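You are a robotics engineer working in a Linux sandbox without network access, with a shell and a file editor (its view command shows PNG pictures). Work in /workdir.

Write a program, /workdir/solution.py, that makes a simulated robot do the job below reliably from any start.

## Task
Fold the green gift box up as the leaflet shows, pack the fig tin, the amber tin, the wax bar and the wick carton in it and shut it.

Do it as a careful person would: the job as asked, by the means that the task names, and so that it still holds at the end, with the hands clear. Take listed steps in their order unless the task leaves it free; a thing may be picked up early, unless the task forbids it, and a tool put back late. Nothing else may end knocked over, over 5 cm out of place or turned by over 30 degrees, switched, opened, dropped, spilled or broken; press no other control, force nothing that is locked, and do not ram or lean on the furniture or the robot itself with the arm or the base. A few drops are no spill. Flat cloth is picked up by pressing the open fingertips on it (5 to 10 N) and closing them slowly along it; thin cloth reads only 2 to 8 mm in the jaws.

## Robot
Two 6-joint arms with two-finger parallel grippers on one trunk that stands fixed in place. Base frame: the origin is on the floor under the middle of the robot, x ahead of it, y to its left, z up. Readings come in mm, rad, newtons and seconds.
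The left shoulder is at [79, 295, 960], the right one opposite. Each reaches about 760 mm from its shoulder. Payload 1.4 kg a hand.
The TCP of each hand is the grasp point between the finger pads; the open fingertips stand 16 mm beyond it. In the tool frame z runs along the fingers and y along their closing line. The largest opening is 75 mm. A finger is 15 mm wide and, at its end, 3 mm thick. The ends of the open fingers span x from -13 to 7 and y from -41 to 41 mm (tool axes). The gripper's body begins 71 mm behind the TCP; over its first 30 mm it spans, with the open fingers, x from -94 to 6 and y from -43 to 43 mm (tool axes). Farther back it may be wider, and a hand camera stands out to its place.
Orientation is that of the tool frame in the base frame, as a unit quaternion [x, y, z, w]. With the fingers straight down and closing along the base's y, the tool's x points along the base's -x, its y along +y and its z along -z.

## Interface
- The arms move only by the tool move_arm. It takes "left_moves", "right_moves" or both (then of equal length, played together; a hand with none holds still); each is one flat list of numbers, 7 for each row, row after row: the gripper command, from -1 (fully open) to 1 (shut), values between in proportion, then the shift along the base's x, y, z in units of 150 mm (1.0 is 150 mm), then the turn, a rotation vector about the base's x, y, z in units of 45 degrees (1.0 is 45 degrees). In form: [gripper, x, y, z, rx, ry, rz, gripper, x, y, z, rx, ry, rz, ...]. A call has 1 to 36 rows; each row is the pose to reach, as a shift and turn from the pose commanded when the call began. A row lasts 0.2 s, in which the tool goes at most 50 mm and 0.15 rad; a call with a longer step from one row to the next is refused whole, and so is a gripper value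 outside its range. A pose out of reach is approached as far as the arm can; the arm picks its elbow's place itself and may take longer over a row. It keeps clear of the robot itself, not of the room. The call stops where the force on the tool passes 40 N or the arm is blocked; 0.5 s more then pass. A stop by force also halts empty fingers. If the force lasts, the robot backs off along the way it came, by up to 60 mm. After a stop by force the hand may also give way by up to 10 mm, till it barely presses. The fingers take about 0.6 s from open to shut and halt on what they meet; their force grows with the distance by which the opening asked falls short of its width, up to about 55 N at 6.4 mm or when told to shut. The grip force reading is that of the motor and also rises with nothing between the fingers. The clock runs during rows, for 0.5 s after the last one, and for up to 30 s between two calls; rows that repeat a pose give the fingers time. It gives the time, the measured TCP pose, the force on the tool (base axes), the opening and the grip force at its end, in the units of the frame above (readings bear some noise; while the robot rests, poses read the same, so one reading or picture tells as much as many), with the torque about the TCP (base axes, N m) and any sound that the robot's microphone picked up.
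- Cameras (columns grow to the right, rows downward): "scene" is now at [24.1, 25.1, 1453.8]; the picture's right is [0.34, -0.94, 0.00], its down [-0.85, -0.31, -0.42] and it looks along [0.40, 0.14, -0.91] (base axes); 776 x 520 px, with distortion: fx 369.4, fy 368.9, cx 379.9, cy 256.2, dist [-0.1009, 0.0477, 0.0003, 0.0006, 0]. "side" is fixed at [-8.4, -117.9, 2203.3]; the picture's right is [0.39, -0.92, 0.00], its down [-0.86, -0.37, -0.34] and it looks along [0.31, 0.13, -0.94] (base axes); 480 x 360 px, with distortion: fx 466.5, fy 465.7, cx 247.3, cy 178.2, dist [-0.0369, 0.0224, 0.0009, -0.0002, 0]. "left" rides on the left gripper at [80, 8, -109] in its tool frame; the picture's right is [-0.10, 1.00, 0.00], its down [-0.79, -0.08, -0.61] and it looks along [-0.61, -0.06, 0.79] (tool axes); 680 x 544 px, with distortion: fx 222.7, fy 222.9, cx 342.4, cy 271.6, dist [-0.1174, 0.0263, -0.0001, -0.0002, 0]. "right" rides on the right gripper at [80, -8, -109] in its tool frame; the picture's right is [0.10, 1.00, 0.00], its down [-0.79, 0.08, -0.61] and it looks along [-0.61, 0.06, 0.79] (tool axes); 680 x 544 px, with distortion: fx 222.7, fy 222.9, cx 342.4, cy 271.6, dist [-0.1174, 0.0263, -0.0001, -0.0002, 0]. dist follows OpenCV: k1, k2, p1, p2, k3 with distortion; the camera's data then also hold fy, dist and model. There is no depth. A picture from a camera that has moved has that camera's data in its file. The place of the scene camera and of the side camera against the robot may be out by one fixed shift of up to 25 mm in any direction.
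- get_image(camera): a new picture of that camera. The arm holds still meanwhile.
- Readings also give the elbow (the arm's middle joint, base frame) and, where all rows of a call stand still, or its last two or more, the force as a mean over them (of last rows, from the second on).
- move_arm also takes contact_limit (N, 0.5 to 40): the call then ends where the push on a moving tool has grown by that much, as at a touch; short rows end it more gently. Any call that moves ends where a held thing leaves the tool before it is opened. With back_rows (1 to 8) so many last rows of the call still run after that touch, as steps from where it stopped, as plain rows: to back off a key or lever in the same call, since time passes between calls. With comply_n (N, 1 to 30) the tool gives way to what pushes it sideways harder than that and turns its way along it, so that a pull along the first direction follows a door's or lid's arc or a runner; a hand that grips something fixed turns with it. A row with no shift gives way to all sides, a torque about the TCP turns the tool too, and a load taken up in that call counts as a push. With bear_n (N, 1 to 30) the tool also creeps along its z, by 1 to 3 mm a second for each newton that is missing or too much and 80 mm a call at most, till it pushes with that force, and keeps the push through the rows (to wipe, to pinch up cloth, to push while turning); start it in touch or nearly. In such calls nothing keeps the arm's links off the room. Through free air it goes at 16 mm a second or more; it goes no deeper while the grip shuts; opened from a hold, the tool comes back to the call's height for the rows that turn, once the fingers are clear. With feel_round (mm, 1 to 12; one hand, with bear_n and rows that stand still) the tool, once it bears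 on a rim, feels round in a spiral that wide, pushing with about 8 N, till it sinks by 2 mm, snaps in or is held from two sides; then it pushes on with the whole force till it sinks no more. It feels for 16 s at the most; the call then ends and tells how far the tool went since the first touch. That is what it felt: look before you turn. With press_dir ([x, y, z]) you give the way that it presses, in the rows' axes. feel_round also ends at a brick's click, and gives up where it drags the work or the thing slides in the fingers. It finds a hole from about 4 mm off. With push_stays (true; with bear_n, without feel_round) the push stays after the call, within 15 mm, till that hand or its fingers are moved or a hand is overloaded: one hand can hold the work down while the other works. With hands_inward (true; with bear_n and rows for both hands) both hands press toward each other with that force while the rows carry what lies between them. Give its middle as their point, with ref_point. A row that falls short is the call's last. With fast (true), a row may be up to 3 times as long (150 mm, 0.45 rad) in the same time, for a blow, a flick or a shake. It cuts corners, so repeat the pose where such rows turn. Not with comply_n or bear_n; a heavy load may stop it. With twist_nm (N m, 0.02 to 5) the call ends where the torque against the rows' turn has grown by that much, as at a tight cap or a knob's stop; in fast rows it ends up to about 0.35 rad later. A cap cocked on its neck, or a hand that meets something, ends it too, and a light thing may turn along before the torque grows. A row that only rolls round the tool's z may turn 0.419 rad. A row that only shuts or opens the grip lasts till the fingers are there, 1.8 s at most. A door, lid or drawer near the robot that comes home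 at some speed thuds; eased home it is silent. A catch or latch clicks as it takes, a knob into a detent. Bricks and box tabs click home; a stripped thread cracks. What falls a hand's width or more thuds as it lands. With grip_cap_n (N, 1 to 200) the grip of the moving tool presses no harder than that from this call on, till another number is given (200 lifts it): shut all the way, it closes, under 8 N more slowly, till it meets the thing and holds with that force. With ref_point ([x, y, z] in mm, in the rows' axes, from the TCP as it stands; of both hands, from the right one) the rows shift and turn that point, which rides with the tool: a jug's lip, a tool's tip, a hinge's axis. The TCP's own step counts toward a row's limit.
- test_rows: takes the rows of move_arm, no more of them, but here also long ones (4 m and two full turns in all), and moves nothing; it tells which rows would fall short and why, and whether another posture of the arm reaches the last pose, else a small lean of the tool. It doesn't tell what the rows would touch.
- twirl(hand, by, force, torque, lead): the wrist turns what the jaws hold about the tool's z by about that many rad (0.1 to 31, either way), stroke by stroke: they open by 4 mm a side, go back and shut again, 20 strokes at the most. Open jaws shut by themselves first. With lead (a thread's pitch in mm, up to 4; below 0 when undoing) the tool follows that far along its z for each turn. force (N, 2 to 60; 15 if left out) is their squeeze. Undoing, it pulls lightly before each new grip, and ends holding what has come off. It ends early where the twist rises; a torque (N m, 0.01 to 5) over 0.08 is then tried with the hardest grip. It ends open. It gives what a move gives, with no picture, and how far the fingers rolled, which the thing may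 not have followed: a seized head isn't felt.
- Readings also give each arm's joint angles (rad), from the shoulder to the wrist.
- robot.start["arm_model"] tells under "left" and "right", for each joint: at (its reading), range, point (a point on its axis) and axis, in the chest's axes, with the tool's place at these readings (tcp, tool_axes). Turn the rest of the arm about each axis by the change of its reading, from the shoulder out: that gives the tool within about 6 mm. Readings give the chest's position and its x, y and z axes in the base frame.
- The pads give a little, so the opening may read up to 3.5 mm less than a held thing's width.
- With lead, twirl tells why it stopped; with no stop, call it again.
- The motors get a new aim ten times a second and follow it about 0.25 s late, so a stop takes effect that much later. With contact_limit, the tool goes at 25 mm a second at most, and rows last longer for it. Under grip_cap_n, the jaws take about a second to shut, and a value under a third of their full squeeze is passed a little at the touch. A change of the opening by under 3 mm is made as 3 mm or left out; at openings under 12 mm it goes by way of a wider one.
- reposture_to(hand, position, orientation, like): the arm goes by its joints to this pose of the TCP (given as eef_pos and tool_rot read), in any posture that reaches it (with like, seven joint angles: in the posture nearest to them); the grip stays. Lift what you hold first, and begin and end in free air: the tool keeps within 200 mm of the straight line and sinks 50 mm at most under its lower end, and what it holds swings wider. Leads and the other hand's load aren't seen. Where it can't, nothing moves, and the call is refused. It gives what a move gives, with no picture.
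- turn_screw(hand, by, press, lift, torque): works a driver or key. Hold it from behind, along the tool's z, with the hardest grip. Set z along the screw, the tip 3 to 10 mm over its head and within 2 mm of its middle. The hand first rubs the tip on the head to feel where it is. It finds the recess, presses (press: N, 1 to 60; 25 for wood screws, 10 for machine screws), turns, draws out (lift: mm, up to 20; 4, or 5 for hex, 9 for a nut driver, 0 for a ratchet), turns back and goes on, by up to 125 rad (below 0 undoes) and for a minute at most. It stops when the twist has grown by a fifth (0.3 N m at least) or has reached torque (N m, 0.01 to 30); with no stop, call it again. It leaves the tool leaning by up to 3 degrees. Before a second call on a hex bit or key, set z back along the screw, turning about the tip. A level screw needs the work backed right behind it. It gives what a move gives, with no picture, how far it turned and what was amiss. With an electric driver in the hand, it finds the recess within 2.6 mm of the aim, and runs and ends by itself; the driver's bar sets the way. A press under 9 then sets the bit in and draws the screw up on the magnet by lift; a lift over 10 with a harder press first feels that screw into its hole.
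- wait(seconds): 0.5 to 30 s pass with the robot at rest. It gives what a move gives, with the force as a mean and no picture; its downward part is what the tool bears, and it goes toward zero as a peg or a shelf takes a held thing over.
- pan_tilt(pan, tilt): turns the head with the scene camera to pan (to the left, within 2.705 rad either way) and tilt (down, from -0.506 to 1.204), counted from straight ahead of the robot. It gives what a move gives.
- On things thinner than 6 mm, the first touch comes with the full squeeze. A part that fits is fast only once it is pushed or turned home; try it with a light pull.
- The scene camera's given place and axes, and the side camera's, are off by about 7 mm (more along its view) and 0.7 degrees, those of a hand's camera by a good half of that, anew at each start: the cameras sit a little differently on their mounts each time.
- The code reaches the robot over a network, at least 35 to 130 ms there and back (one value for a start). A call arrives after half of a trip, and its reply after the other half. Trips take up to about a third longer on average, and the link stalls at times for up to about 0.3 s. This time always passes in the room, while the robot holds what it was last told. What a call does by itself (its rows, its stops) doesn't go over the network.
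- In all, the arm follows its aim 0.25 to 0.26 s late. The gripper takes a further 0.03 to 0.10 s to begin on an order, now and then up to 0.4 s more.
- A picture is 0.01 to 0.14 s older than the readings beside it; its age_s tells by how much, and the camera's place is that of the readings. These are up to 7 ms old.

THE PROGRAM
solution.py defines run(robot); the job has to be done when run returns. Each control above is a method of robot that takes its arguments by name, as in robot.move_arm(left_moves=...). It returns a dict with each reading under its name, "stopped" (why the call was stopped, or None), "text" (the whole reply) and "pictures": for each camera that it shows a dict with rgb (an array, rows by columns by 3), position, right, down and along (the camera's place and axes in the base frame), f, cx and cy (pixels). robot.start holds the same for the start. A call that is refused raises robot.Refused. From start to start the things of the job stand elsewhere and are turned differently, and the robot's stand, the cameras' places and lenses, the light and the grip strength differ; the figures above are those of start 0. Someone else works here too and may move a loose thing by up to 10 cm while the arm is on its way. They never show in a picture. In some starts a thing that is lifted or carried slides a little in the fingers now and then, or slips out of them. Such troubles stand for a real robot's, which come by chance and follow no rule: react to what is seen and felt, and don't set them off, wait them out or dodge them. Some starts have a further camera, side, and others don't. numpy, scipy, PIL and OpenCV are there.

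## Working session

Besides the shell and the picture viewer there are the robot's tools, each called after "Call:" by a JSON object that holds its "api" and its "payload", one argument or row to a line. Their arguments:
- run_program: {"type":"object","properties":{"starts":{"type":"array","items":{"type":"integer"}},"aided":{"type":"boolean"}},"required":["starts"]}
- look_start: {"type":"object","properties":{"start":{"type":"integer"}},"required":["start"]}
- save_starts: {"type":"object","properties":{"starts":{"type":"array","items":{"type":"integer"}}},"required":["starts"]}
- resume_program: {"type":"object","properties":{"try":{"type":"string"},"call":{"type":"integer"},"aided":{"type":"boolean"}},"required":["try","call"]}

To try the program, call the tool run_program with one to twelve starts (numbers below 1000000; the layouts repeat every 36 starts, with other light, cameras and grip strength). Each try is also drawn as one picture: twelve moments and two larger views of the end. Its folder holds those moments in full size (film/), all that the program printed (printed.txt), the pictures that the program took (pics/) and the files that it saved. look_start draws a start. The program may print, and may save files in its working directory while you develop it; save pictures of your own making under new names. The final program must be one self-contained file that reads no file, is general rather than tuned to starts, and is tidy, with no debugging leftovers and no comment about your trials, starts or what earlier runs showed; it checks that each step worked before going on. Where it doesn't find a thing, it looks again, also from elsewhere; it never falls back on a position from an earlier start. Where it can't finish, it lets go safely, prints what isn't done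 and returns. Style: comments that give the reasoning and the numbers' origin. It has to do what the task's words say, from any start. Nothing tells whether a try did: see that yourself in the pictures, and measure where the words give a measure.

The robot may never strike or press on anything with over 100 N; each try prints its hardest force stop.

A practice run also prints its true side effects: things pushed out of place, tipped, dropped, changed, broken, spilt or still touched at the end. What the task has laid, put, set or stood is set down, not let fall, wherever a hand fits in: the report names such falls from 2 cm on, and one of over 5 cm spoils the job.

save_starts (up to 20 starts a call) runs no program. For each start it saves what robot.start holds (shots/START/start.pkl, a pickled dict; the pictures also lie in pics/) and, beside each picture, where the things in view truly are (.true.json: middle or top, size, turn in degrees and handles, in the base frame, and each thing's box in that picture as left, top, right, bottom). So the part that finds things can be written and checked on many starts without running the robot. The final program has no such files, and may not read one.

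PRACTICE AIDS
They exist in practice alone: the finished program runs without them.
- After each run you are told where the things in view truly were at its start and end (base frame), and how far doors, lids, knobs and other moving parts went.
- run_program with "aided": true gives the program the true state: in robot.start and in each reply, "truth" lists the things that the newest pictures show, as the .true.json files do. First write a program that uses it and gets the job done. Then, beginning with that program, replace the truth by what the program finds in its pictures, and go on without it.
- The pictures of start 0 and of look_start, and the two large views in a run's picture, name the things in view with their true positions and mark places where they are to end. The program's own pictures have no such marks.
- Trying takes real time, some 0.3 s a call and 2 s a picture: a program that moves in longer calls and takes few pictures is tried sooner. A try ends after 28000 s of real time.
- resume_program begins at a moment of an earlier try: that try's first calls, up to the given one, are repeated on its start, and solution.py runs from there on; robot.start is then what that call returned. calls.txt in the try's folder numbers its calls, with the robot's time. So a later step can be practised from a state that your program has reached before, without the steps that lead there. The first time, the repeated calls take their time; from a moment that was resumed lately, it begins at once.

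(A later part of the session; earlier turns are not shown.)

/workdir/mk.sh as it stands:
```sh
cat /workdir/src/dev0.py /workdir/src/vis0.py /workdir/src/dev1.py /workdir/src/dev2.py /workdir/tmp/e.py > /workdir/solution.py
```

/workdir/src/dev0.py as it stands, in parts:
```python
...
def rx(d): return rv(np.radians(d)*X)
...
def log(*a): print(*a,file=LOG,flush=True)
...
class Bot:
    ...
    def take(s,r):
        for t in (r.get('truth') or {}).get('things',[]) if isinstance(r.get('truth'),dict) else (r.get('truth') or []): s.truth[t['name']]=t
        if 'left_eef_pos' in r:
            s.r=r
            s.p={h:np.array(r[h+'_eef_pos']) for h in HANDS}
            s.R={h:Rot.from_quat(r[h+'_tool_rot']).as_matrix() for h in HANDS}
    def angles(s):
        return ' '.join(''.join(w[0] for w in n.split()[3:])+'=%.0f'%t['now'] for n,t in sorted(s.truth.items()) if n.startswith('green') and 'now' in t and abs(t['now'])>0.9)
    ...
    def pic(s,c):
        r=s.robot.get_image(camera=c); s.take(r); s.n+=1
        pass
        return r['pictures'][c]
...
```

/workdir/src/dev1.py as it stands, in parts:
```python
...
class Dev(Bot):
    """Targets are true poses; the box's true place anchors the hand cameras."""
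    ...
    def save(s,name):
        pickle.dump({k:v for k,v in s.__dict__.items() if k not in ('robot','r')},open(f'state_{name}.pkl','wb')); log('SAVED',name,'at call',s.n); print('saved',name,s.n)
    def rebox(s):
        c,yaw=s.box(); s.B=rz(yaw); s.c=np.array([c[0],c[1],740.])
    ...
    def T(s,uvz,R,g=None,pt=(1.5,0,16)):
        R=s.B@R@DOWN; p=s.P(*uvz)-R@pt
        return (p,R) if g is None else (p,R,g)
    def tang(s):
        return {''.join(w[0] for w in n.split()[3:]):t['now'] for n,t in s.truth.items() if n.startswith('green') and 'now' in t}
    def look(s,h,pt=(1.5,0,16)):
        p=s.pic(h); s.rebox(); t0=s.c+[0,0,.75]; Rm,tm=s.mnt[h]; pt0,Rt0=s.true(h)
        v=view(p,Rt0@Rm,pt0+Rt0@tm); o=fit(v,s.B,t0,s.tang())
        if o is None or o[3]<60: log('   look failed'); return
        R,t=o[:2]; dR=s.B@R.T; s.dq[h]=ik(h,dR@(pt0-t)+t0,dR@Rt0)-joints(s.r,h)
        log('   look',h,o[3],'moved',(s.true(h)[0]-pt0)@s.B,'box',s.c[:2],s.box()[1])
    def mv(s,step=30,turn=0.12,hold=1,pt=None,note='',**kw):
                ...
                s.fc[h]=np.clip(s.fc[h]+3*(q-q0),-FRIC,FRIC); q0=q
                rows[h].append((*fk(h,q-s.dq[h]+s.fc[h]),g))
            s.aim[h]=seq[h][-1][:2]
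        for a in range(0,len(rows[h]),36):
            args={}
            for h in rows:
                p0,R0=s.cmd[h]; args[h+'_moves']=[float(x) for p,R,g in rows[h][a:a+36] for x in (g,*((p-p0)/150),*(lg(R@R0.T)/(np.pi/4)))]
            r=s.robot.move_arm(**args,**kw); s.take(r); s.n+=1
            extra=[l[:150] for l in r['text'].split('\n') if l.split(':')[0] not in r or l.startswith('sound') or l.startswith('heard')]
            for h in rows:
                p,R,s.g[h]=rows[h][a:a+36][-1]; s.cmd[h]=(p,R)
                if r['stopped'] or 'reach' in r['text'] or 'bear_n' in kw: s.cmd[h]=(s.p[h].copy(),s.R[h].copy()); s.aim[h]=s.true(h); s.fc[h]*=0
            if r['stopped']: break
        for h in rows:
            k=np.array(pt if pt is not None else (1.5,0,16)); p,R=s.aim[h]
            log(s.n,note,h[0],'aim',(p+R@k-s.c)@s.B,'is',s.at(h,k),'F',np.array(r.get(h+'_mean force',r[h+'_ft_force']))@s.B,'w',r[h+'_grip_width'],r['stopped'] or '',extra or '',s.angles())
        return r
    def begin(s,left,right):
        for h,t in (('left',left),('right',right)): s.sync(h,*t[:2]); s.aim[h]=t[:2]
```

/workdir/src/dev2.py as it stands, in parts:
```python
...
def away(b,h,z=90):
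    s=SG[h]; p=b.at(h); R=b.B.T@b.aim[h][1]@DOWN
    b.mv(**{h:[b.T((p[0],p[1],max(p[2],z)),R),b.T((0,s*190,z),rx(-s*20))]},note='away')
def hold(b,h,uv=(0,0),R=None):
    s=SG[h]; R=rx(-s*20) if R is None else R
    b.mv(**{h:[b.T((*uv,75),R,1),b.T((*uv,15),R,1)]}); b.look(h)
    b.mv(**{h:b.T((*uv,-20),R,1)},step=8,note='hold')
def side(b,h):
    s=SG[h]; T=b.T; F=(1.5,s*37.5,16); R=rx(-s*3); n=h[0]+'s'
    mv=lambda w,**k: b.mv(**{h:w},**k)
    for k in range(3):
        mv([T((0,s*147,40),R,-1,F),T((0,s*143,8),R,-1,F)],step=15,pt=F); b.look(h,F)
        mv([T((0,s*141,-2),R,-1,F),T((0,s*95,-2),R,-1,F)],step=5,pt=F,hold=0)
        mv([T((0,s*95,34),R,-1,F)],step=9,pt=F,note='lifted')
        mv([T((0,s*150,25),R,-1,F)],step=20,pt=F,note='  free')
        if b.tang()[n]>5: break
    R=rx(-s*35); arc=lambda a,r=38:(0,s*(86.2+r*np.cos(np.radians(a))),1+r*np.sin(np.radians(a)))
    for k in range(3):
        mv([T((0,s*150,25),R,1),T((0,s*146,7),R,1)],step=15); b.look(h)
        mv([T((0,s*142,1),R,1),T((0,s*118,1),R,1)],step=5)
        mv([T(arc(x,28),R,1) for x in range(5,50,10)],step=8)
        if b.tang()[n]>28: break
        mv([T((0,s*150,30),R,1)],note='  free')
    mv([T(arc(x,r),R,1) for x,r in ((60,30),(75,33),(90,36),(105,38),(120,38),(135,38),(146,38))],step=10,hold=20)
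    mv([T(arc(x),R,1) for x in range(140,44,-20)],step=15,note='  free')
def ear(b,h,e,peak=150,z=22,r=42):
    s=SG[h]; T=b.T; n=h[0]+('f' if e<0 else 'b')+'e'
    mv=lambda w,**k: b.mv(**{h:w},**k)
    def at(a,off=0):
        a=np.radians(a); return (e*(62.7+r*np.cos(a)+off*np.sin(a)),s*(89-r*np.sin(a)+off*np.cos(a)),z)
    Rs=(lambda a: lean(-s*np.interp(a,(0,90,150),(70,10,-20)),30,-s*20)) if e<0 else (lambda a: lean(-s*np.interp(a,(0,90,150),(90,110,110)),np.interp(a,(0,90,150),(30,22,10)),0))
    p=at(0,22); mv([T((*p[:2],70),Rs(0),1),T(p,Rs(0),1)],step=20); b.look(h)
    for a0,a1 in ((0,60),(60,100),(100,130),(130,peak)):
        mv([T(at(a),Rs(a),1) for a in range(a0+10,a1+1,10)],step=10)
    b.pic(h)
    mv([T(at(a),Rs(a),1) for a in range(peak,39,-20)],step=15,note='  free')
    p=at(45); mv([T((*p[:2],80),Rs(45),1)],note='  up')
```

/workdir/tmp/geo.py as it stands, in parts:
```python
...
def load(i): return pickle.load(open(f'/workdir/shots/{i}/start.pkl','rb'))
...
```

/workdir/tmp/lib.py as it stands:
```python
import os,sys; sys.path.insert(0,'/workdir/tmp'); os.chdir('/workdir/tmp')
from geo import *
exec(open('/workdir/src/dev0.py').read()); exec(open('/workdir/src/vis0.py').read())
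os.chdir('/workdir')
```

```bash
cd /workdir && cat > tmp/guard.py <<'EOF'
exec(open('/workdir/tmp/lib.py').read())
from scipy.optimize import least_squares
from scipy.spatial import ConvexHull, cKDTree
o=pickle.load(open('/workdir/runs/015_start13/probe.pkl','rb'))
D=[]
for x in o:
    if x['row'] is None or x['row']<3: continue
    p,R=x['ps'][x['row']-1]; p=p-np.array([0,x['short'],0])
    D.append((x['L'],x['gl'],(p,R),x['gr']))
def surf(P,st=4):
    P=np.array(P,float); H=ConvexHull(P); out=[]
    for a,b,c in P[H.simplices]:
        n=int(max(np.linalg.norm(a-b),np.linalg.norm(a-c),np.linalg.norm(b-c))/st)+1
        for i in range(n+1):
            for j in range(n+1-i): out.append(a+(b-a)*i/n+(c-a)*j/n)
    out=np.array(out); return out[np.unique(np.round(out/(st*.7)),axis=0,return_index=True)[1]]
def box(x,y,z): return surf([(a,b,c) for a in x for b in y for c in z])
def cyl(cx,r,z): return surf([(cx+r*np.cos(a),r*np.sin(a),c) for a in np.arange(0,6.28,.4) for c in z])
FIN=surf([(6,0,16),(6,3,16),(-3,0,16),(-3,3,16),(6,9,-13),(6,17,-33),(6,0,-55),(6,28,-55),(-33,0,-25),(-55,0,-35),(-55,15,-35),(-80,0,-55),(-80,28,-55)])
FIX=dict(body=box((-94,6),(-43,43),(-101,-71)),rack=box((-80,-8),(-50,50),(-71,-55)),motor=cyl(-44,30,(-101,-200)),cam=box((70,95),(-15,15),(-125,-98)))
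def cloud(pose,g):
    w=(1-g)/2*37.5; F=FIN+[0,w,0]; parts=dict(FIX,f=np.vstack([F,F*[1,-1,1]]))
    return np.vstack(list(parts.values())),np.concatenate([[k]*len(v) for k,v in parts.items()])
if __name__=='__main__':
    import collections; c=collections.defaultdict(list)
    for L,gl,Rr,gr in D:
        A,na=cloud(L,gl); B,nb=cloud(Rr,gr)
        d,j=cKDTree(A@L[1].T+L[0]).query(B@Rr[1].T+Rr[0]); i=d.argmin()
        c[tuple(sorted((str(na[j[i]]),str(nb[i]))))].append((d[i],*A[j[i]],*B[i]))
    for k,v in c.items(): v=np.array(v); print(k,len(v),np.percentile(v[:,0],[0,10,50,90,100]))
    v=np.array(c[('f','f')]); print(v[np.argsort(v[:,0])][::3])
EOF
python3 tmp/guard.py
```

```text
('body', 'rack') 34 [0 0 1 19 34]
('body', 'f') 37 [0 0 0 11 44]
('cam', 'rack') 6 [0 0 0 0 1]
('body', 'body') 29 [0 0 0 12 23]
('f', 'rack') 20 [0 0 0 0 8]
('rack', 'rack') 5 [0 0 0 1 1]
('cam', 'f') 4 [0 0 0 1 1]
('body', 'cam') 4 [0 0 0 0 1]
('f', 'f') 16 [0 0 0 9 16]
('body', 'motor') 3 [0 1 7 11 12]
('cam', 'motor') 5 [0 0 1 10 13]
('f', 'motor') 1 [0 0 0 0 0]
('cam', 'cam') 1 [0 0 0 0 0]
[[0 -1 -19 -29 -20 8 0]
 [0 -30 -18 -26 -14 -38 5]
 [0 -10 -19 -29 -43 63 -55]
 [0 -1 -42 12 -51 -57 -31]
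 [1 6 -20 -40 -68 63 -47]
 [16 6 -41 -55 -80 66 -55]]
```

```bash
cd /workdir && python3 - <<'EOF'
import re
s=open('src/dev1.py').read()
s=s.replace("""extra=[l[:150] for l in r['text'].split('\\n') if l.split(':')[0] not in r or l.startswith('sound') or l.startswith('heard')]""","""extra=[l[:170] for l in r['text'].split('\\n') if l.split(':')[0] not in r or not l.startswith(('t:','left_','right_','chest','head','left joints','right joints'))]""")
open('src/dev1.py','w').write(s)
EOF
cat >> src/dev2.py <<'EOF'
G=lambda w:1-2*w/75
def pry1(b,h,press=28,w1=60,w2=54,up=26,bias=2.5):
    s=SG[h]; T=b.T; mv=lambda w,**k: b.mv(**{h:w},**k)
    F=lambda w:(1.5,s*w/2,16); I=lambda w:(1.5,-s*w/2,16); R=rx(-s*bias)
    mv([T((0,s*141,40),R,-1,F(75)),T((0,s*141,10),R,-1,F(75))],step=15,pt=F(75)); b.look(h,F(75))
    mv([T((0,s*141,-press),R,-1,F(75))],step=8,pt=F(75),note='press')
    p,_=b.aim[h]; c=b.P(0,s*(141-37.5-3),-press)
    mv([T((0,s*(141-37.5-2),-press),R,G(w1))],pt=F(w1),note='close',hold=0)
    v=141-37.5-2-w1/2
    mv([T((0,s*v,-press),rx(s*up),G(w2),I(w2))],turn=0.12,pt=F(w2),note='rotate',hold=0)
    b.pic(h)
    mv([T((0,s*v,-press),rx(s*up),-1,I(w2)),T((0,s*v,50),rx(s*up),-1,I(w2))],pt=F(75),note='free')
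EOF
cat > tmp/e.py <<'EOF'
def run(robot):
    b=Dev(robot); T=b.T
    b.begin(T((0,165,90),rx(-10)),T((0,-145,90),rx(10)))
    b.look('left'); b.look('right'); b.save('begin')
    pry1(b,'right'); away(b,'right'); pry1(b,'left'); away(b,'left'); b.save('pried')
EOF
sh mk.sh
```

```text
(no output)
```

Call:
{"api": "run_program", "payload": {
  "starts": [13],
  "aided": true
}}

```text
start 13: the program ran to its end; ended at 23 s after 20 calls; force stops 0; side effects: none; picture: runs/016_start13/film.png
truly, at the start (base frame, mm): green gift box middle [398.0, -27.0, 741.0], turned -88.0 degrees; fig tin middle [269.0, -210.0, 749.0], turned -6.0 degrees; green gift box inside top [400.0, -27.0, 742.0], turned -88.0 degrees; amber tin middle [400.0, -235.0, 749.0], turned 120.0 degrees; wax bar middle [327.0, 194.0, 749.0], turned -88.0 degrees; wick carton middle [246.0, 240.0, 749.0], turned -96.0 degrees; green gift box right side middle [403.0, -138.0, 741.0], turned to -0.0 degrees (shut 90.0, open 0.0); green gift box right front ear middle [311.0, -141.0, 741.0], turned to -0.0 degrees (shut 90.0, open 0.0); green gift box left side middle [394.0, 83.0, 741.0], turned to -0.0 degrees (shut 90.0, open 0.0); green gift box left front ear middle [302.0, 80.0, 741.0], turned to -0.0 degrees (shut 90.0, open 0.0); green gift box right back ear middle [492.0, -134.0, 741.0], turned to 0.0 degrees (shut 90.0, open 0.0); green gift box front wall middle [308.0, -31.0, 741.0], turned to -0.0 degrees (shut 90.0, open 0.0); green gift box left back ear middle [483.0, 87.0, 741.0], turned to 0.0 degrees (shut 90.0, open 0.0); green gift box wall top middle [281.0, -32.0, 741.0], turned to -0.0 degrees (shut 90.0, open 0.0); green gift box inner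 wall middle [254.0, -33.0, 741.0], turned to -0.0 degrees (shut 90.0, open 0.0); green gift box back wall middle [488.0, -24.0, 741.0], turned to -0.0 degrees (shut 90.0, open 0.0)
truly, at the end (base frame, mm): green gift box middle [399.0, -24.0, 741.0], turned -88.0 degrees; fig tin middle [269.0, -210.0, 749.0], turned -6.0 degrees; green gift box inside top [400.0, -24.0, 743.0], turned -88.0 degrees; amber tin middle [400.0, -235.0, 749.0], turned 120.0 degrees; wax bar middle [327.0, 194.0, 749.0], turned -88.0 degrees; wick carton middle [246.0, 240.0, 749.0], turned -96.0 degrees; green gift box left side middle [395.0, 87.0, 743.0], turned to 3.1 degrees (shut 90.0, open 0.0); green gift box left back ear middle [485.0, 89.0, 743.0], turned to 0.2 degrees (shut 90.0, open 0.0); green gift box right side middle [402.0, -134.0, 743.0], turned to 3.6 degrees (shut 90.0, open 0.0); green gift box back wall middle [489.0, -21.0, 741.0], turned to 0.0 degrees (shut 90.0, open 0.0); green gift box left front ear middle [304.0, 84.0, 743.0], turned to 0.1 degrees (shut 90.0, open 0.0); green gift box right back ear middle [492.0, -131.0, 743.0], turned to 0.3 degrees (shut 90.0, open 0.0); green gift box right front ear middle [311.0, -137.0, 743.0], turned to 0.1 degrees (shut 90.0, open 0.0); green gift box front wall middle [309.0, -27.0, 741.0], turned to 0.0 degrees (shut 90.0, open 0.0); green gift box wall top middle [282.0, -28.0, 741.0], turned to 0.0 degrees (shut 90.0, open 0.0); green gift box left lid wing middle [574.0, 82.0, 741.0], turned to 0.0 degrees (shut 90.0, open 0.0)
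truly, parts that move: green gift box right side turns from 90 (shut) to 0 (open) degrees: -0 at the start, -0 to 3.6 on the way, 3.6 at the end; green gift box right front ear turns from 90 (shut) to 0 (open) degrees: -0 at the start, -0 to 0.1 on the way, 0.1 at the end; green gift box left side turns from 90 (shut) to 0 (open) degrees: -0 at the start, -0 to 3.1 on the way, 3.1 at the end; green gift box left front ear turns from 90 (shut) to 0 (open) degrees: -0 at the start, -0 to 0.1 on the way, 0.1 at the end; green gift box right back ear turns from 90 (shut) to 0 (open) degrees: 0 at the start, 0 to 0.3 on the way, 0.3 at the end; green gift box front wall turns from 90 (shut) to 0 (open) degrees: -0 at the start, -0 to 0.1 on the way, 0 at the end; green gift box left back ear turns from 90 (shut) to 0 (open) degrees: 0 at the start, 0 to 0.2 on the way, 0.2 at the end; green gift box wall top turns from 90 (shut) to 0 (open) degrees: -0 at the start, -0 to -0 on the way, 0 at the end
saved begin 4
saved pried 20
```

```bash
cd /workdir && ./L | cut -c1-250
```

```text
1 left sync [394 141 846] err [0 -0 1] [1 -0 0]
2 right sync [405 -175 846] err [2 1 2] [-0 -0 -0]
   look left 243 moved [3 5 -2] box [398 -27] 2.0
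   look right 249 moved [2 -4 -2] box [398 -27] 2.0
SAVED begin at call 4
5  r aim [-0 -141 10] is [0 -140 11] F [-0 -1 2] w 75.0   
   look right 113 moved [-1 -4 3] box [398 -27] 2.0
7 press r aim [-0 -141 -28] is [-5 -142 -3] F [-5 -2 14] w 74.9   
8 close r aim [0 -131 -29] is [-4 -134 -2] F [-4 -4 14] w 61.0   
9 rotate r aim [-0 -120 -4] is [-3 -126 27] F [-6 -3 10] w 54.0   rs=4
11 free r aim [0 -129 78] is [0 -131 81] F [2 1 -1] w 74.9   rs=4
12 away r aim [-0 -190 90] is [1 -190 87] F [1 0 1] w 74.9   rs=4
13  l aim [0 141 10] is [0 140 11] F [0 -0 1] w 75.0   rs=4
   look left 128 moved [0 3 4] box [399 -24] 2.0
15 press l aim [0 141 -28] is [-1 143 -3] F [-4 1 14] w 74.9   rs=4
16 close l aim [0 131 -29] is [-2 136 -3] F [-5 6 14] w 61.0   rs=4
17 rotate l aim [0 120 -4] is [-3 128 27] F [-5 6 9] w 53.4   ls=3 rs=4
19 free l aim [-0 129 78] is [2 131 76] F [-0 0 -1] w 75.0   ls=3 rs=4
LIMIT left [399 66 844] [1 1 1 2 2 1]
20 away l aim [11 93 80] is [11 93 80] F [8 -7 -1] w 75.0  ['left hand out of reach, approached as far as the arm can: row 1 (row 1: joint 4 at its end (1 is at the shoulder); short by 6.0 mm and 0.0 
SAVED pried at call 20
```

```bash
cd /workdir && python3 - <<'EOF'
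s=open('src/dev2.py').read()
s=s[:s.index('def pry1')]
s=s.replace("b.mv(**{h:[b.T((p[0],p[1],max(p[2],z)),R),b.T((0,s*190,z),rx(-s*20))]},note='away')","b.mv(**{h:[b.T((p[0],p[1],max(p[2],z-20)),R),b.T((0,s*190,z),rx(-s*20))]},note='away')")
s+='''def pry(b,h,t0=4,t1=28,push=35,lift=30,rows=4,down=3):
    s=SG[h]; T=b.T; mv=lambda w,**k: b.mv(**{h:w},**k); F=(1.5,s*37.5,16); R=rx(-s*t0)
    mv([T((0,s*145,40),R,-1,F),T((0,s*143,8),R,-1,F)],step=15,pt=F); b.look(h,F)
    mv([T((0,s*140,-down),R,-1,F),T((0,s*(135-push),-down-4),R,-1,F)],step=8,pt=F,hold=0,note='push')
    mv([T((0,s*(135-push),lift*k/rows),rx(-s*(t0+(t1-t0)*k/rows)),-1,F) for k in range(1,rows+1)],step=40,turn=.14,pt=F,note='lifted',hold=0)
    b.take(b.robot.wait(seconds=3)); b.n+=1; log('  3 s',b.angles())
    mv([T((0,s*(135-push),lift+15),rx(-s*t1),-1,F)],step=8,pt=F,note='more')
    mv([T((0,s*150,25),rx(-s*t1),-1,F)],step=20,pt=F,note='  free')
'''
open('src/dev2.py','w').write(s)
EOF
cat > tmp/e.py <<'EOF'
def run(robot):
    b=Dev(robot,('016','begin')); T=b.T
    hold(b,'left',(0,35),rx(-30)); b.save('held')
    pry(b,'right'); away(b,'right'); away(b,'left')
    hold(b,'right',(0,-35),rx(30)); pry(b,'left',12,12,35,30,3); b.save('pried')
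EOF
sh mk.sh
```

```text
(no output)
```

Call:
{"api": "resume_program", "payload": {
  "try": "016_start13",
  "call": 4,
  "aided": true
}}

```text
start 13: the program ran to its end; ended at 39 s after 22 calls; force stops 0; side effects: gift is still touched; picture: runs/017_start13/film.png
truly, at the start (base frame, mm): green gift box middle [398.0, -27.0, 741.0], turned -88.0 degrees; fig tin middle [269.0, -210.0, 749.0], turned -6.0 degrees; green gift box inside top [400.0, -27.0, 742.0], turned -88.0 degrees; amber tin middle [400.0, -235.0, 749.0], turned 120.0 degrees; wax bar middle [327.0, 194.0, 749.0], turned -88.0 degrees; wick carton middle [246.0, 240.0, 749.0], turned -96.0 degrees; green gift box right side middle [403.0, -138.0, 741.0], turned to -0.0 degrees (shut 90.0, open 0.0); green gift box right front ear middle [311.0, -141.0, 741.0], turned to -0.0 degrees (shut 90.0, open 0.0); green gift box left side middle [394.0, 83.0, 741.0], turned to -0.0 degrees (shut 90.0, open 0.0); green gift box left front ear middle [302.0, 80.0, 741.0], turned to -0.0 degrees (shut 90.0, open 0.0); green gift box right back ear middle [492.0, -134.0, 741.0], turned to 0.0 degrees (shut 90.0, open 0.0); green gift box front wall middle [308.0, -31.0, 741.0], turned to -0.0 degrees (shut 90.0, open 0.0); green gift box left back ear middle [483.0, 87.0, 741.0], turned to 0.0 degrees (shut 90.0, open 0.0); green gift box wall top middle [281.0, -32.0, 741.0], turned to -0.0 degrees (shut 90.0, open 0.0); green gift box inner wall middle [254.0, -33.0, 741.0], turned to -0.0 degrees (shut 90.0, open 0.0); green gift box back wall middle [488.0, -24.0, 741.0], turned to -0.0 degrees (shut 90.0, open 0.0)
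truly, at the end (base frame, mm): green gift box middle [400.0, -31.0, 741.0], turned -88.0 degrees; fig tin middle [269.0, -210.0, 749.0], turned -6.0 degrees; green gift box inside top [401.0, -31.0, 742.0], turned -88.0 degrees; amber tin middle [400.0, -235.0, 749.0], turned 120.0 degrees; wax bar middle [327.0, 194.0, 749.0], turned -88.0 degrees; wick carton middle [246.0, 240.0, 749.0], turned -96.0 degrees; green gift box left side middle [395.0, 80.0, 741.0], turned to 0.0 degrees (shut 90.0, open 0.0); green gift box right side middle [404.0, -142.0, 741.0], turned to 0.0 degrees (shut 90.0, open 0.0); green gift box left front ear middle [304.0, 76.0, 741.0], turned to 0.0 degrees (shut 90.0, open 0.0); green gift box front wall middle [310.0, -35.0, 741.0], turned to 0.0 degrees (shut 90.0, open 0.0); green gift box left back ear middle [485.0, 83.0, 741.0], turned to 0.0 degrees (shut 90.0, open 0.0); green gift box back wall middle [490.0, -28.0, 741.0], turned to 0.0 degrees (shut 90.0, open 0.0); green gift box right back ear middle [493.0, -138.0, 741.0], turned to 0.0 degrees (shut 90.0, open 0.0); green gift box right front ear middle [312.0, -145.0, 741.0], turned to 0.0 degrees (shut 90.0, open 0.0); green gift box wall top middle [283.0, -36.0, 741.0], turned to -0.0 degrees (shut 90.0, open 0.0); green gift box inner wall middle [256.0, -37.0, 741.0], turned to -0.0 degrees (shut 90.0, open 0.0)
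truly, parts that move: green gift box right side turns from 90 (shut) to 0 (open) degrees: -0 at the start, -0 to 5.1 on the way, 0 at the end; green gift box right front ear turns from 90 (shut) to 0 (open) degrees: -0 at the start, -0 to -0 on the way, 0 at the end; green gift box left side turns from 90 (shut) to 0 (open) degrees: -0 at the start, -0 to -0 on the way, 0 at the end; green gift box left front ear turns from 90 (shut) to 0 (open) degrees: -0 at the start, -0 to -0 on the way, 0 at the end; green gift box right back ear turns from 90 (shut) to 0 (open) degrees: 0 at the start, 0 to 0 on the way, 0 at the end; green gift box front wall turns from 90 (shut) to 0 (open) degrees: -0 at the start, -0 to -0 on the way, 0 at the end; green gift box left back ear turns from 90 (shut) to 0 (open) degrees: 0 at the start, 0 to 0 on the way, 0 at the end; green gift box wall top turns from 90 (shut) to 0 (open) degrees: -0 at the start, -0 to -0 on the way, -0 at the end
saved held 7
saved pried 26
```

```bash
cd /workdir && ./L | cut -c1-250
```

```text
5  l aim [-0 35 15] is [0 35 17] F [-1 1 2] w 0.0   
   look left 158 moved [-1 4 4] box [398 -27] 2.0
7 hold l aim [-0 35 -20] is [-3 33 -1] F [-2 5 10] w 0.0   
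SAVED held at call 7
8  r aim [0 -143 8] is [-0 -142 9] F [1 -0 1] w 75.0   
   look right 97 moved [-2 -3 2] box [399 -31] 2.0
10 push r aim [0 -100 -7] is [-3 -131 4] F [-4 -9 6] w 74.9   rs=5
11 lifted r aim [0 -100 30] is [-2 -100 31] F [5 1 -1] w 75.0   
  3 s 
13 more r aim [0 -100 45] is [-0 -101 43] F [-0 0 -2] w 75.0   
14   free r aim [0 -150 25] is [0 -151 24] F [-0 0 2] w 75.0   
15 away r aim [-0 -190 90] is [-2 -188 86] F [1 1 -2] w 75.0   
16 away l aim [0 190 90] is [0 188 88] F [4 -1 -1] w 0.0   
17  r aim [0 -35 15] is [0 -34 14] F [-5 -1 2] w 0.0   
   look right 147 moved [3 -1 0] box [400 -32] 2.0
19 hold r aim [0 -35 -20] is [0 -35 -0] F [-2 -4 11] w 0.0   
20  l aim [-0 143 8] is [-2 144 8] F [1 1 1] w 75.0   
   look left 107 moved [1 -1 1] box [400 -31] 2.0
22 push l aim [-0 100 -7] is [-5 132 -0] F [-4 8 5] w 75.0   
23 lifted l aim [-0 100 30] is [-2 107 28] F [1 1 -1] w 75.0   
  3 s 
25 more l aim [-0 100 45] is [1 103 41] F [1 -0 -2] w 75.0   
26   free l aim [-0 150 25] is [-2 152 23] F [6 -3 -3] w 75.0   
SAVED pried at call 26
```

```bash
cd /workdir && cat >> src/dev2.py <<'EOF'
def pry1(b,h,press=50,w1=62,w2=54,up=24,bias=2.5):
    s=SG[h]; T=b.T; mv=lambda w,**k: b.mv(**{h:w},**k)
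    F=lambda w:(1.5,s*w/2,16); I=lambda w:(1.5,-s*w/2,16); R=rx(-s*bias)
    mv([T((0,s*141,40),R,-1,F(75)),T((0,s*141,10),R,-1,F(75))],step=15,pt=F(75)); b.look(h,F(75))
    mv([T((0,s*139,-12),R,-1,F(75))],step=8,pt=F(75),note='press',hold=0)
    mv([T((0,s*(139-37.5-1),-12),R,G(66))],pt=F(66),note='close',hold=0)
    mv([T((0,s*(139-37.5-1),-press),R,G(66))],pt=F(66),note='press',hold=0)
    mv([T((0,s*(139-37.5-1),-press),R,G(w1))],pt=F(w1),note='close',hold=0)
    v=139-37.5-1-w1/2
    for a,w in ((4,w1),(10,w1-3),(17,w1-3),(24,w1-6)):
        mv([T((0,s*v,-press),rx(s*a),G(w),I(w))],turn=0.12,pt=F(w),note='rotate',hold=0); log('    grip',b.r[h+'_grip_force'],'inner',b.at(h,I(w)))
    mv([T((0,s*v,-10),rx(s*up),-1,I(w2)),T((0,s*v,50),rx(s*10),-1,I(w2))],pt=F(75),note='free')
EOF
cat > tmp/e.py <<'EOF'
def run(robot):
    b=Dev(robot,('016','begin')); T=b.T
    pry1(b,'right'); away(b,'right')
    hold(b,'right',(0,-50),rx(30)); b.mv(right=T((0,-50,-40),rx(30))); pry(b,'left',3,3,60,36,4); b.save('pried')
EOF
sh mk.sh
```

```text
(no output)
```

Call:
{"api": "resume_program", "payload": {
  "try": "016_start13",
  "call": 4,
  "aided": true
}}

```text
start 13: the program ran to its end; ended at 34 s after 23 calls; force stops 0; side effects: gift is still touched; picture: runs/018_start13/film.png
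truly, at the start (base frame, mm): green gift box middle [398.0, -27.0, 741.0], turned -88.0 degrees; fig tin middle [269.0, -210.0, 749.0], turned -6.0 degrees; green gift box inside top [400.0, -27.0, 742.0], turned -88.0 degrees; amber tin middle [400.0, -235.0, 749.0], turned 120.0 degrees; wax bar middle [327.0, 194.0, 749.0], turned -88.0 degrees; wick carton middle [246.0, 240.0, 749.0], turned -96.0 degrees; green gift box right side middle [403.0, -138.0, 741.0], turned to -0.0 degrees (shut 90.0, open 0.0); green gift box right front ear middle [311.0, -141.0, 741.0], turned to -0.0 degrees (shut 90.0, open 0.0); green gift box left side middle [394.0, 83.0, 741.0], turned to -0.0 degrees (shut 90.0, open 0.0); green gift box left front ear middle [302.0, 80.0, 741.0], turned to -0.0 degrees (shut 90.0, open 0.0); green gift box right back ear middle [492.0, -134.0, 741.0], turned to 0.0 degrees (shut 90.0, open 0.0); green gift box front wall middle [308.0, -31.0, 741.0], turned to -0.0 degrees (shut 90.0, open 0.0); green gift box left back ear middle [483.0, 87.0, 741.0], turned to 0.0 degrees (shut 90.0, open 0.0); green gift box wall top middle [281.0, -32.0, 741.0], turned to -0.0 degrees (shut 90.0, open 0.0); green gift box inner wall middle [254.0, -33.0, 741.0], turned to -0.0 degrees (shut 90.0, open 0.0); green gift box back wall middle [488.0, -24.0, 741.0], turned to -0.0 degrees (shut 90.0, open 0.0)
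truly, at the end (base frame, mm): green gift box middle [401.0, -20.0, 741.0], turned -88.0 degrees; fig tin middle [269.0, -210.0, 749.0], turned -6.0 degrees; green gift box inside top [402.0, -20.0, 742.0], turned -88.0 degrees; amber tin middle [400.0, -235.0, 749.0], turned 120.0 degrees; wax bar middle [327.0, 194.0, 749.0], turned -88.0 degrees; wick carton middle [246.0, 240.0, 749.0], turned -96.0 degrees; green gift box left side middle [396.0, 90.0, 741.0], turned to 0.0 degrees (shut 90.0, open 0.0); green gift box right side middle [405.0, -131.0, 742.0], turned to 2.4 degrees (shut 90.0, open 0.0); green gift box left front ear middle [304.0, 86.0, 741.0], turned to 0.0 degrees (shut 90.0, open 0.0); green gift box left back ear middle [485.0, 94.0, 741.0], turned to 0.1 degrees (shut 90.0, open 0.0); green gift box right back ear middle [495.0, -127.0, 742.0], turned to 0.0 degrees (shut 90.0, open 0.0); green gift box right front ear middle [314.0, -134.0, 742.0], turned to 0.0 degrees (shut 90.0, open 0.0); green gift box back wall middle [491.0, -16.0, 741.0], turned to 0.0 degrees (shut 90.0, open 0.0); green gift box front wall middle [311.0, -24.0, 741.0], turned to 0.0 degrees (shut 90.0, open 0.0); green gift box wall top middle [284.0, -25.0, 741.0], turned to -0.0 degrees (shut 90.0, open 0.0); green gift box inner wall middle [257.0, -26.0, 741.0], turned to -0.0 degrees (shut 90.0, open 0.0)
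truly, parts that move: green gift box right side turns from 90 (shut) to 0 (open) degrees: -0 at the start, -0 to 14.1 on the way, 2.4 at the end; green gift box right front ear turns from 90 (shut) to 0 (open) degrees: -0 at the start, -0 to -0 on the way, 0 at the end; green gift box left side turns from 90 (shut) to 0 (open) degrees: -0 at the start, -0 to -0 on the way, 0 at the end; green gift box left front ear turns from 90 (shut) to 0 (open) degrees: -0 at the start, -0 to -0 on the way, 0 at the end; green gift box right back ear turns from 90 (shut) to 0 (open) degrees: 0 at the start, 0 to 0 on the way, 0 at the end; green gift box front wall turns from 90 (shut) to 0 (open) degrees: -0 at the start, -0 to -0 on the way, 0 at the end; green gift box left back ear turns from 90 (shut) to 0 (open) degrees: 0 at the start, 0 to 0.1 on the way, 0.1 at the end; green gift box wall top turns from 90 (shut) to 0 (open) degrees: -0 at the start, -0 to -0 on the way, -0 at the end
saved pried 27
```

```bash
cd /workdir && ./L | cut -c1-250
```

```text
5  r aim [-0 -141 10] is [-0 -141 10] F [-1 -1 1] w 75.0   
   look right 128 moved [-0 -3 3] box [398 -27] 2.0
7 press r aim [-0 -139 -12] is [-3 -141 -1] F [-0 -2 8] w 75.0   
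8 close r aim [-0 -133 -13] is [-3 -136 -1] F [-1 -2 8] w 66.1   
9 press r aim [-0 -133 -51] is [-3 -136 -4] F [-6 -5 26] w 66.1   
10 close r aim [-0 -131 -51] is [-3 -134 -4] F [-4 -5 25] w 65.0   
11 rotate r aim [0 -131 -46] is [-4 -134 1] F [-5 -6 23] w 64.8   rs=6
    grip 15.0 inner [-4 -72 -2]
12 rotate r aim [-0 -128 -40] is [-4 -131 9] F [-4 -6 23] w 59.9   rs=14
    grip 6.7 inner [-4 -73 -1]
13 rotate r aim [0 -126 -33] is [-2 -129 18] F [-5 -4 21] w 58.1   rs=2
    grip 0.0 inner [-4 -73 -0]
14 rotate r aim [-0 -121 -27] is [-2 -125 24] F [-4 -1 20] w 54.5   rs=2
    grip 0.0 inner [-4 -75 -0]
15 free r aim [-0 -133 61] is [-1 -132 59] F [4 3 -0] w 74.9   rs=2
16 away r aim [-0 -190 90] is [1 -193 87] F [3 1 -0] w 74.9   rs=2
17  r aim [0 -50 15] is [1 -51 15] F [-0 -0 1] w 0.0   rs=2
   look right 146 moved [1 -1 -0] box [398 -27] 2.0
19 hold r aim [0 -50 -20] is [0 -50 -0] F [-3 -5 12] w 0.0   rs=2
20  r aim [0 -50 -40] is [4 -45 -2] F [-5 -7 18] w 0.0   rs=2
21  l aim [-0 143 8] is [-1 143 8] F [-0 0 1] w 75.0   rs=2
   look left 97 moved [1 2 4] box [401 -21] 2.0
23 push l aim [-0 75 -7] is [-1 90 2] F [-3 6 4] w 75.0   rs=2
24 lifted l aim [-0 75 36] is [-1 78 33] F [-1 1 -1] w 75.0   rs=2
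  3 s rs=2
26 more l aim [-0 75 51] is [-0 77 46] F [1 -0 -2] w 75.0   rs=2
27   free l aim [-0 150 25] is [-2 153 22] F [3 -2 -1] w 75.0   rs=2
SAVED pried at call 27
```

```bash
cd /workdir && cat >> src/dev2.py <<'EOF'
def pry1(b,h,press=48,cap=14,up=26,bias=2,turn=0.1):
    s=SG[h]; T=b.T; mv=lambda w,**k: b.mv(**{h:w},**k)
    F=lambda w:(1.5,s*w/2,16); I=lambda w:(1.5,-s*w/2,16); R=rx(-s*bias)
    mv([T((0,s*141,40),R,-1,F(75)),T((0,s*141,10),R,-1,F(75))],step=15,pt=F(75)); b.look(h,F(75))
    c=s*(139-37.5-1)
    mv([T((0,s*139,-12),R,-1,F(75)),T((0,c,-12),R,G(70)),T((0,c,-12),R,G(65)),T((0,c,-12),R,G(65)),T((0,c,-press),R,G(65))],step=8,pt=F(65),note='press',hold=0); log('    grip',b.r[h+'_grip_force'])
    v=c-s*65/2; b.g[h]=1
    for a in (3,12,up):
        mv([T((0,v,-press),rx(s*a),1,I(63))],turn=turn,pt=F(b.r[h+'_grip_width']),note='rotate',hold=0,grip_cap_n=cap); log('    grip',b.r[h+'_grip_force'])
    b.take(b.robot.wait(seconds=3)); b.n+=1; log('  3 s',b.angles(),b.r[h+'_grip_width']); b.g[h]=-1
    mv([T((0,v,-10),rx(s*up),-1,I(63)),T((0,v,50),rx(s*10),-1,I(63))],pt=F(75),note='free',grip_cap_n=200)
EOF
cat > tmp/e.py <<'EOF'
def run(robot):
    b=Dev(robot,('016','begin')); T=b.T
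    pry1(b,'right',cap=10); away(b,'right')
    pry1(b,'left',cap=17); b.save('pried')
EOF
sh mk.sh
```

```text
(no output)
```

Call:
{"api": "resume_program", "payload": {
  "try": "016_start13",
  "call": 4,
  "aided": true
}}

```text
start 13: the program ran to its end; ended at 34 s after 17 calls; force stops 0; side effects: none; picture: runs/019_start13/film.png
truly, at the start (base frame, mm): green gift box middle [398.0, -27.0, 741.0], turned -88.0 degrees; fig tin middle [269.0, -210.0, 749.0], turned -6.0 degrees; green gift box inside top [400.0, -27.0, 742.0], turned -88.0 degrees; amber tin middle [400.0, -235.0, 749.0], turned 120.0 degrees; wax bar middle [327.0, 194.0, 749.0], turned -88.0 degrees; wick carton middle [246.0, 240.0, 749.0], turned -96.0 degrees; green gift box right side middle [403.0, -138.0, 741.0], turned to -0.0 degrees (shut 90.0, open 0.0); green gift box right front ear middle [311.0, -141.0, 741.0], turned to -0.0 degrees (shut 90.0, open 0.0); green gift box left side middle [394.0, 83.0, 741.0], turned to -0.0 degrees (shut 90.0, open 0.0); green gift box left front ear middle [302.0, 80.0, 741.0], turned to -0.0 degrees (shut 90.0, open 0.0); green gift box right back ear middle [492.0, -134.0, 741.0], turned to 0.0 degrees (shut 90.0, open 0.0); green gift box front wall middle [308.0, -31.0, 741.0], turned to -0.0 degrees (shut 90.0, open 0.0); green gift box left back ear middle [483.0, 87.0, 741.0], turned to 0.0 degrees (shut 90.0, open 0.0); green gift box wall top middle [281.0, -32.0, 741.0], turned to -0.0 degrees (shut 90.0, open 0.0); green gift box inner wall middle [254.0, -33.0, 741.0], turned to -0.0 degrees (shut 90.0, open 0.0); green gift box back wall middle [488.0, -24.0, 741.0], turned to -0.0 degrees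 (shut 90.0, open 0.0)
truly, at the end (base frame, mm): green gift box middle [399.0, -28.0, 741.0], turned -88.0 degrees; fig tin middle [269.0, -210.0, 749.0], turned -6.0 degrees; green gift box inside top [400.0, -28.0, 742.0], turned -88.0 degrees; amber tin middle [400.0, -235.0, 749.0], turned 120.0 degrees; wax bar middle [327.0, 194.0, 749.0], turned -88.0 degrees; wick carton middle [246.0, 240.0, 749.0], turned -96.0 degrees; green gift box left side middle [395.0, 82.0, 746.0], turned to 10.8 degrees (shut 90.0, open 0.0); green gift box left back ear middle [484.0, 85.0, 746.0], turned to 0.0 degrees (shut 90.0, open 0.0); green gift box left front ear middle [303.0, 79.0, 746.0], turned to 0.0 degrees (shut 90.0, open 0.0); green gift box right side middle [403.0, -138.0, 746.0], turned to 11.9 degrees (shut 90.0, open 0.0); green gift box back wall middle [489.0, -24.0, 741.0], turned to 0.0 degrees (shut 90.0, open 0.0); green gift box right front ear middle [311.0, -141.0, 746.0], turned to -0.0 degrees (shut 90.0, open 0.0); green gift box front wall middle [309.0, -31.0, 741.0], turned to 0.0 degrees (shut 90.0, open 0.0); green gift box right back ear middle [492.0, -134.0, 746.0], turned to 0.0 degrees (shut 90.0, open 0.0); green gift box wall top middle [282.0, -32.0, 741.0], turned to 0.0 degrees (shut 90.0, open 0.0); green gift box left lid wing middle [574.0, 79.0, 741.0], turned to 0.0 degrees (shut 90.0, open 0.0)
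truly, parts that move: green gift box right side turns from 90 (shut) to 0 (open) degrees: -0 at the start, -0 to 38.1 on the way, 11.9 at the end; green gift box right front ear turns from 90 (shut) to 0 (open) degrees: -0 at the start, -0 to -0 on the way, -0 at the end; green gift box left side turns from 90 (shut) to 0 (open) degrees: -0 at the start, -0 to 31.3 on the way, 10.8 at the end; green gift box left front ear turns from 90 (shut) to 0 (open) degrees: -0 at the start, -0 to -0 on the way, 0 at the end; green gift box right back ear turns from 90 (shut) to 0 (open) degrees: 0 at the start, 0 to 0 on the way, 0 at the end; green gift box front wall turns from 90 (shut) to 0 (open) degrees: -0 at the start, -0 to -0 on the way, 0 at the end; green gift box left back ear turns from 90 (shut) to 0 (open) degrees: 0 at the start, 0 to 0 on the way, 0 at the end; green gift box wall top turns from 90 (shut) to 0 (open) degrees: -0 at the start, -0 to -0 on the way, 0 at the end
saved pried 21
```

```bash
cd /workdir && ./L | cut -c1-250
```

```text
5  r aim [-0 -141 10] is [1 -140 11] F [0 -1 1] w 75.0   
   look right 128 moved [-1 -3 3] box [398 -27] 2.0
7 press r aim [-0 -133 -49] is [-0 -134 -4] F [-5 -6 24] w 66.3   
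    grip 4.7
8 rotate r aim [-0 -133 -45] is [-1 -134 0] F [-2 -6 22] w 65.7   rs=5
    grip 12.1
9 rotate r aim [-0 -131 -35] is [-1 -132 12] F [-2 -4 22] w 65.0   rs=18
    grip 6.0
10 rotate r aim [-0 -126 -20] is [-1 -128 29] F [0 1 16] w 56.8   rs=38
    grip 5.3
  3 s rs=33 44.5
12 free r aim [0 -136 62] is [1 -136 62] F [3 3 -0] w 74.5   rs=12
13 away r aim [-0 -190 90] is [-3 -190 89] F [4 0 -2] w 74.5   rs=12
14  l aim [0 141 10] is [1 142 10] F [1 0 2] w 75.0   rs=12
   look left 124 moved [-0 2 4] box [398 -18] 1.0
16 press l aim [0 133 -49] is [-2 134 -4] F [-6 5 23] w 65.7   rs=12
    grip 2.4
17 rotate l aim [-0 132 -45] is [-3 134 0] F [-3 7 20] w 65.0   ls=4 rs=12
    grip 12.9
18 rotate l aim [-0 131 -35] is [-4 139 14] F [-3 4 19] w 48.6   ls=17 rs=12
    grip 9.1
19 rotate l aim [0 118 -24] is [-6 130 24] F [-4 5 16] w 44.1   ls=31 rs=12
    grip 17.2
  3 s ls=31 rs=12 44.1
21 free l aim [-0 136 62] is [0 137 59] F [4 -4 -2] w 75.0   ls=11 rs=12
SAVED pried at call 21
```

```bash
cd /workdir && python3 - <<'EOF'
s=open('src/dev2.py').read()
a=s.index('def side(b,h)'); c=s.index('def ear(')
s=s[:a]+'''def side(b,h):
    s=SG[h]; T=b.T; n=h[0]+'s'
    mv=lambda w,**k: b.mv(**{h:w},**k)
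    R=rx(-s*35); arc=lambda a,r=38:(0,s*(86.2+r*np.cos(np.radians(a))),1+r*np.sin(np.radians(a)))
    for k in range(3):
        mv([T((0,s*150,25),R,1),T((0,s*146,7),R,1)],step=15); b.look(h)
        mv([T((0,s*142,0),R,1),T((0,s*116,0),R,1)],step=5)
        mv([T(arc(x,26),R,1) for x in range(5,60,10)],step=8)
        if b.tang()[n]>28: break
        mv([T((0,s*150,30),R,1)],note='  free')
    mv([T(arc(x,r),R,1) for x,r in ((70,30),(80,33),(90,36),(105,38),(120,38),(135,38),(146,38))],step=10,hold=20)
    mv([T(arc(x),R,1) for x in range(140,44,-20)],step=15,note='  free')
'''+s[c:]
a=s.index('def pry(b'); c=s.index('def pry1(b,h,press=48')
s=s[:a]+s[c:]
open('src/dev2.py','w').write(s)
EOF
cat > tmp/e.py <<'EOF'
def run(robot):
    b=Dev(robot,('019','pried')); T=b.T; b.rebox()
    hold(b,'left',(0,5)); side(b,'right'); away(b,'right'); away(b,'left')
    hold(b,'right',(0,-5)); side(b,'left'); b.save('sides')
    b.mv(right=[T((0,-5,15),rx(20)),T((0,-30,15),rx(8))],left=T((0,130,70),rx(-30))); b.mv(right=T((0,-30,-20),rx(8)),step=8)
    ear(b,'left',-1); b.mv(left=T((0,130,80),rx(-30))); ear(b,'left',1); away(b,'left'); b.save('lears')
    b.pic('scene')
EOF
sh mk.sh
```

```text
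(no output)
```

Call:
{"api": "resume_program", "payload": {
  "try": "019_start13",
  "call": 21,
  "aided": true
}}

```text
start 13: the program ran to its end; ended at 123 s after 54 calls; force stops 0; side effects: gift is still touched; picture: runs/020_start13/film.png
truly, at the start (base frame, mm): green gift box middle [398.0, -27.0, 741.0], turned -88.0 degrees; fig tin middle [269.0, -210.0, 749.0], turned -6.0 degrees; green gift box inside top [400.0, -27.0, 742.0], turned -88.0 degrees; amber tin middle [400.0, -235.0, 749.0], turned 120.0 degrees; wax bar middle [327.0, 194.0, 749.0], turned -88.0 degrees; wick carton middle [246.0, 240.0, 749.0], turned -96.0 degrees; green gift box right side middle [403.0, -138.0, 741.0], turned to -0.0 degrees (shut 90.0, open 0.0); green gift box right front ear middle [311.0, -141.0, 741.0], turned to -0.0 degrees (shut 90.0, open 0.0); green gift box left side middle [394.0, 83.0, 741.0], turned to -0.0 degrees (shut 90.0, open 0.0); green gift box left front ear middle [302.0, 80.0, 741.0], turned to -0.0 degrees (shut 90.0, open 0.0); green gift box right back ear middle [492.0, -134.0, 741.0], turned to 0.0 degrees (shut 90.0, open 0.0); green gift box front wall middle [308.0, -31.0, 741.0], turned to -0.0 degrees (shut 90.0, open 0.0); green gift box left back ear middle [483.0, 87.0, 741.0], turned to 0.0 degrees (shut 90.0, open 0.0); green gift box wall top middle [281.0, -32.0, 741.0], turned to -0.0 degrees (shut 90.0, open 0.0); green gift box inner wall middle [254.0, -33.0, 741.0], turned to -0.0 degrees (shut 90.0, open 0.0); green gift box back wall middle [488.0, -24.0, 741.0], turned to -0.0 degrees (shut 90.0, open 0.0)
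truly, at the end (base frame, mm): green gift box middle [399.0, -28.0, 741.0], turned -88.0 degrees; fig tin middle [269.0, -210.0, 749.0], turned -6.0 degrees; green gift box inside top [401.0, -28.0, 742.0], turned -88.0 degrees; amber tin middle [400.0, -235.0, 749.0], turned 120.0 degrees; wax bar middle [327.0, 194.0, 749.0], turned -88.0 degrees; wick carton middle [246.0, 240.0, 749.0], turned -96.0 degrees; green gift box right side middle [403.0, -121.0, 765.0], turned to 73.0 degrees (shut 90.0, open 0.0); green gift box back wall middle [489.0, -24.0, 741.0], turned to 0.0 degrees (shut 90.0, open 0.0); green gift box front wall middle [309.0, -31.0, 741.0], turned to 0.0 degrees (shut 90.0, open 0.0); green gift box right back ear middle [492.0, -117.0, 764.0], turned to 0.0 degrees (shut 90.0, open 0.0); green gift box right front ear middle [311.0, -125.0, 764.0], turned to -0.0 degrees (shut 90.0, open 0.0); green gift box wall top middle [282.0, -32.0, 741.0], turned to -0.0 degrees (shut 90.0, open 0.0); green gift box left side middle [395.0, 82.0, 747.0], turned to 13.7 degrees (shut 90.0, open 0.0); green gift box inner wall middle [256.0, -33.0, 741.0], turned to -0.0 degrees (shut 90.0, open 0.0); green gift box left front ear middle [303.0, 78.0, 747.0], turned to 0.0 degrees (shut 90.0, open 0.0); green gift box left back ear middle [484.0, 85.0, 747.0], turned to 0.0 degrees (shut 90.0, open 0.0)
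truly, parts that move: green gift box right side turns from 90 (shut) to 0 (open) degrees: -0 at the start, -0 to 128.9 on the way, 73 at the end; green gift box right front ear turns from 90 (shut) to 0 (open) degrees: -0 at the start, -0 to -0 on the way, -0 at the end; green gift box left side turns from 90 (shut) to 0 (open) degrees: -0 at the start, -0 to 31.3 on the way, 13.7 at the end; green gift box left front ear turns from 90 (shut) to 0 (open) degrees: -0 at the start, -0 to -0 on the way, 0 at the end; green gift box right back ear turns from 90 (shut) to 0 (open) degrees: 0 at the start, 0 to 0 on the way, 0 at the end; green gift box front wall turns from 90 (shut) to 0 (open) degrees: -0 at the start, -0 to -0 on the way, 0 at the end; green gift box left back ear turns from 90 (shut) to 0 (open) degrees: 0 at the start, 0 to 0 on the way, 0 at the end; green gift box wall top turns from 90 (shut) to 0 (open) degrees: -0 at the start, -0 to -0 on the way, -0 at the end
saved sides 52
saved lears 74
```

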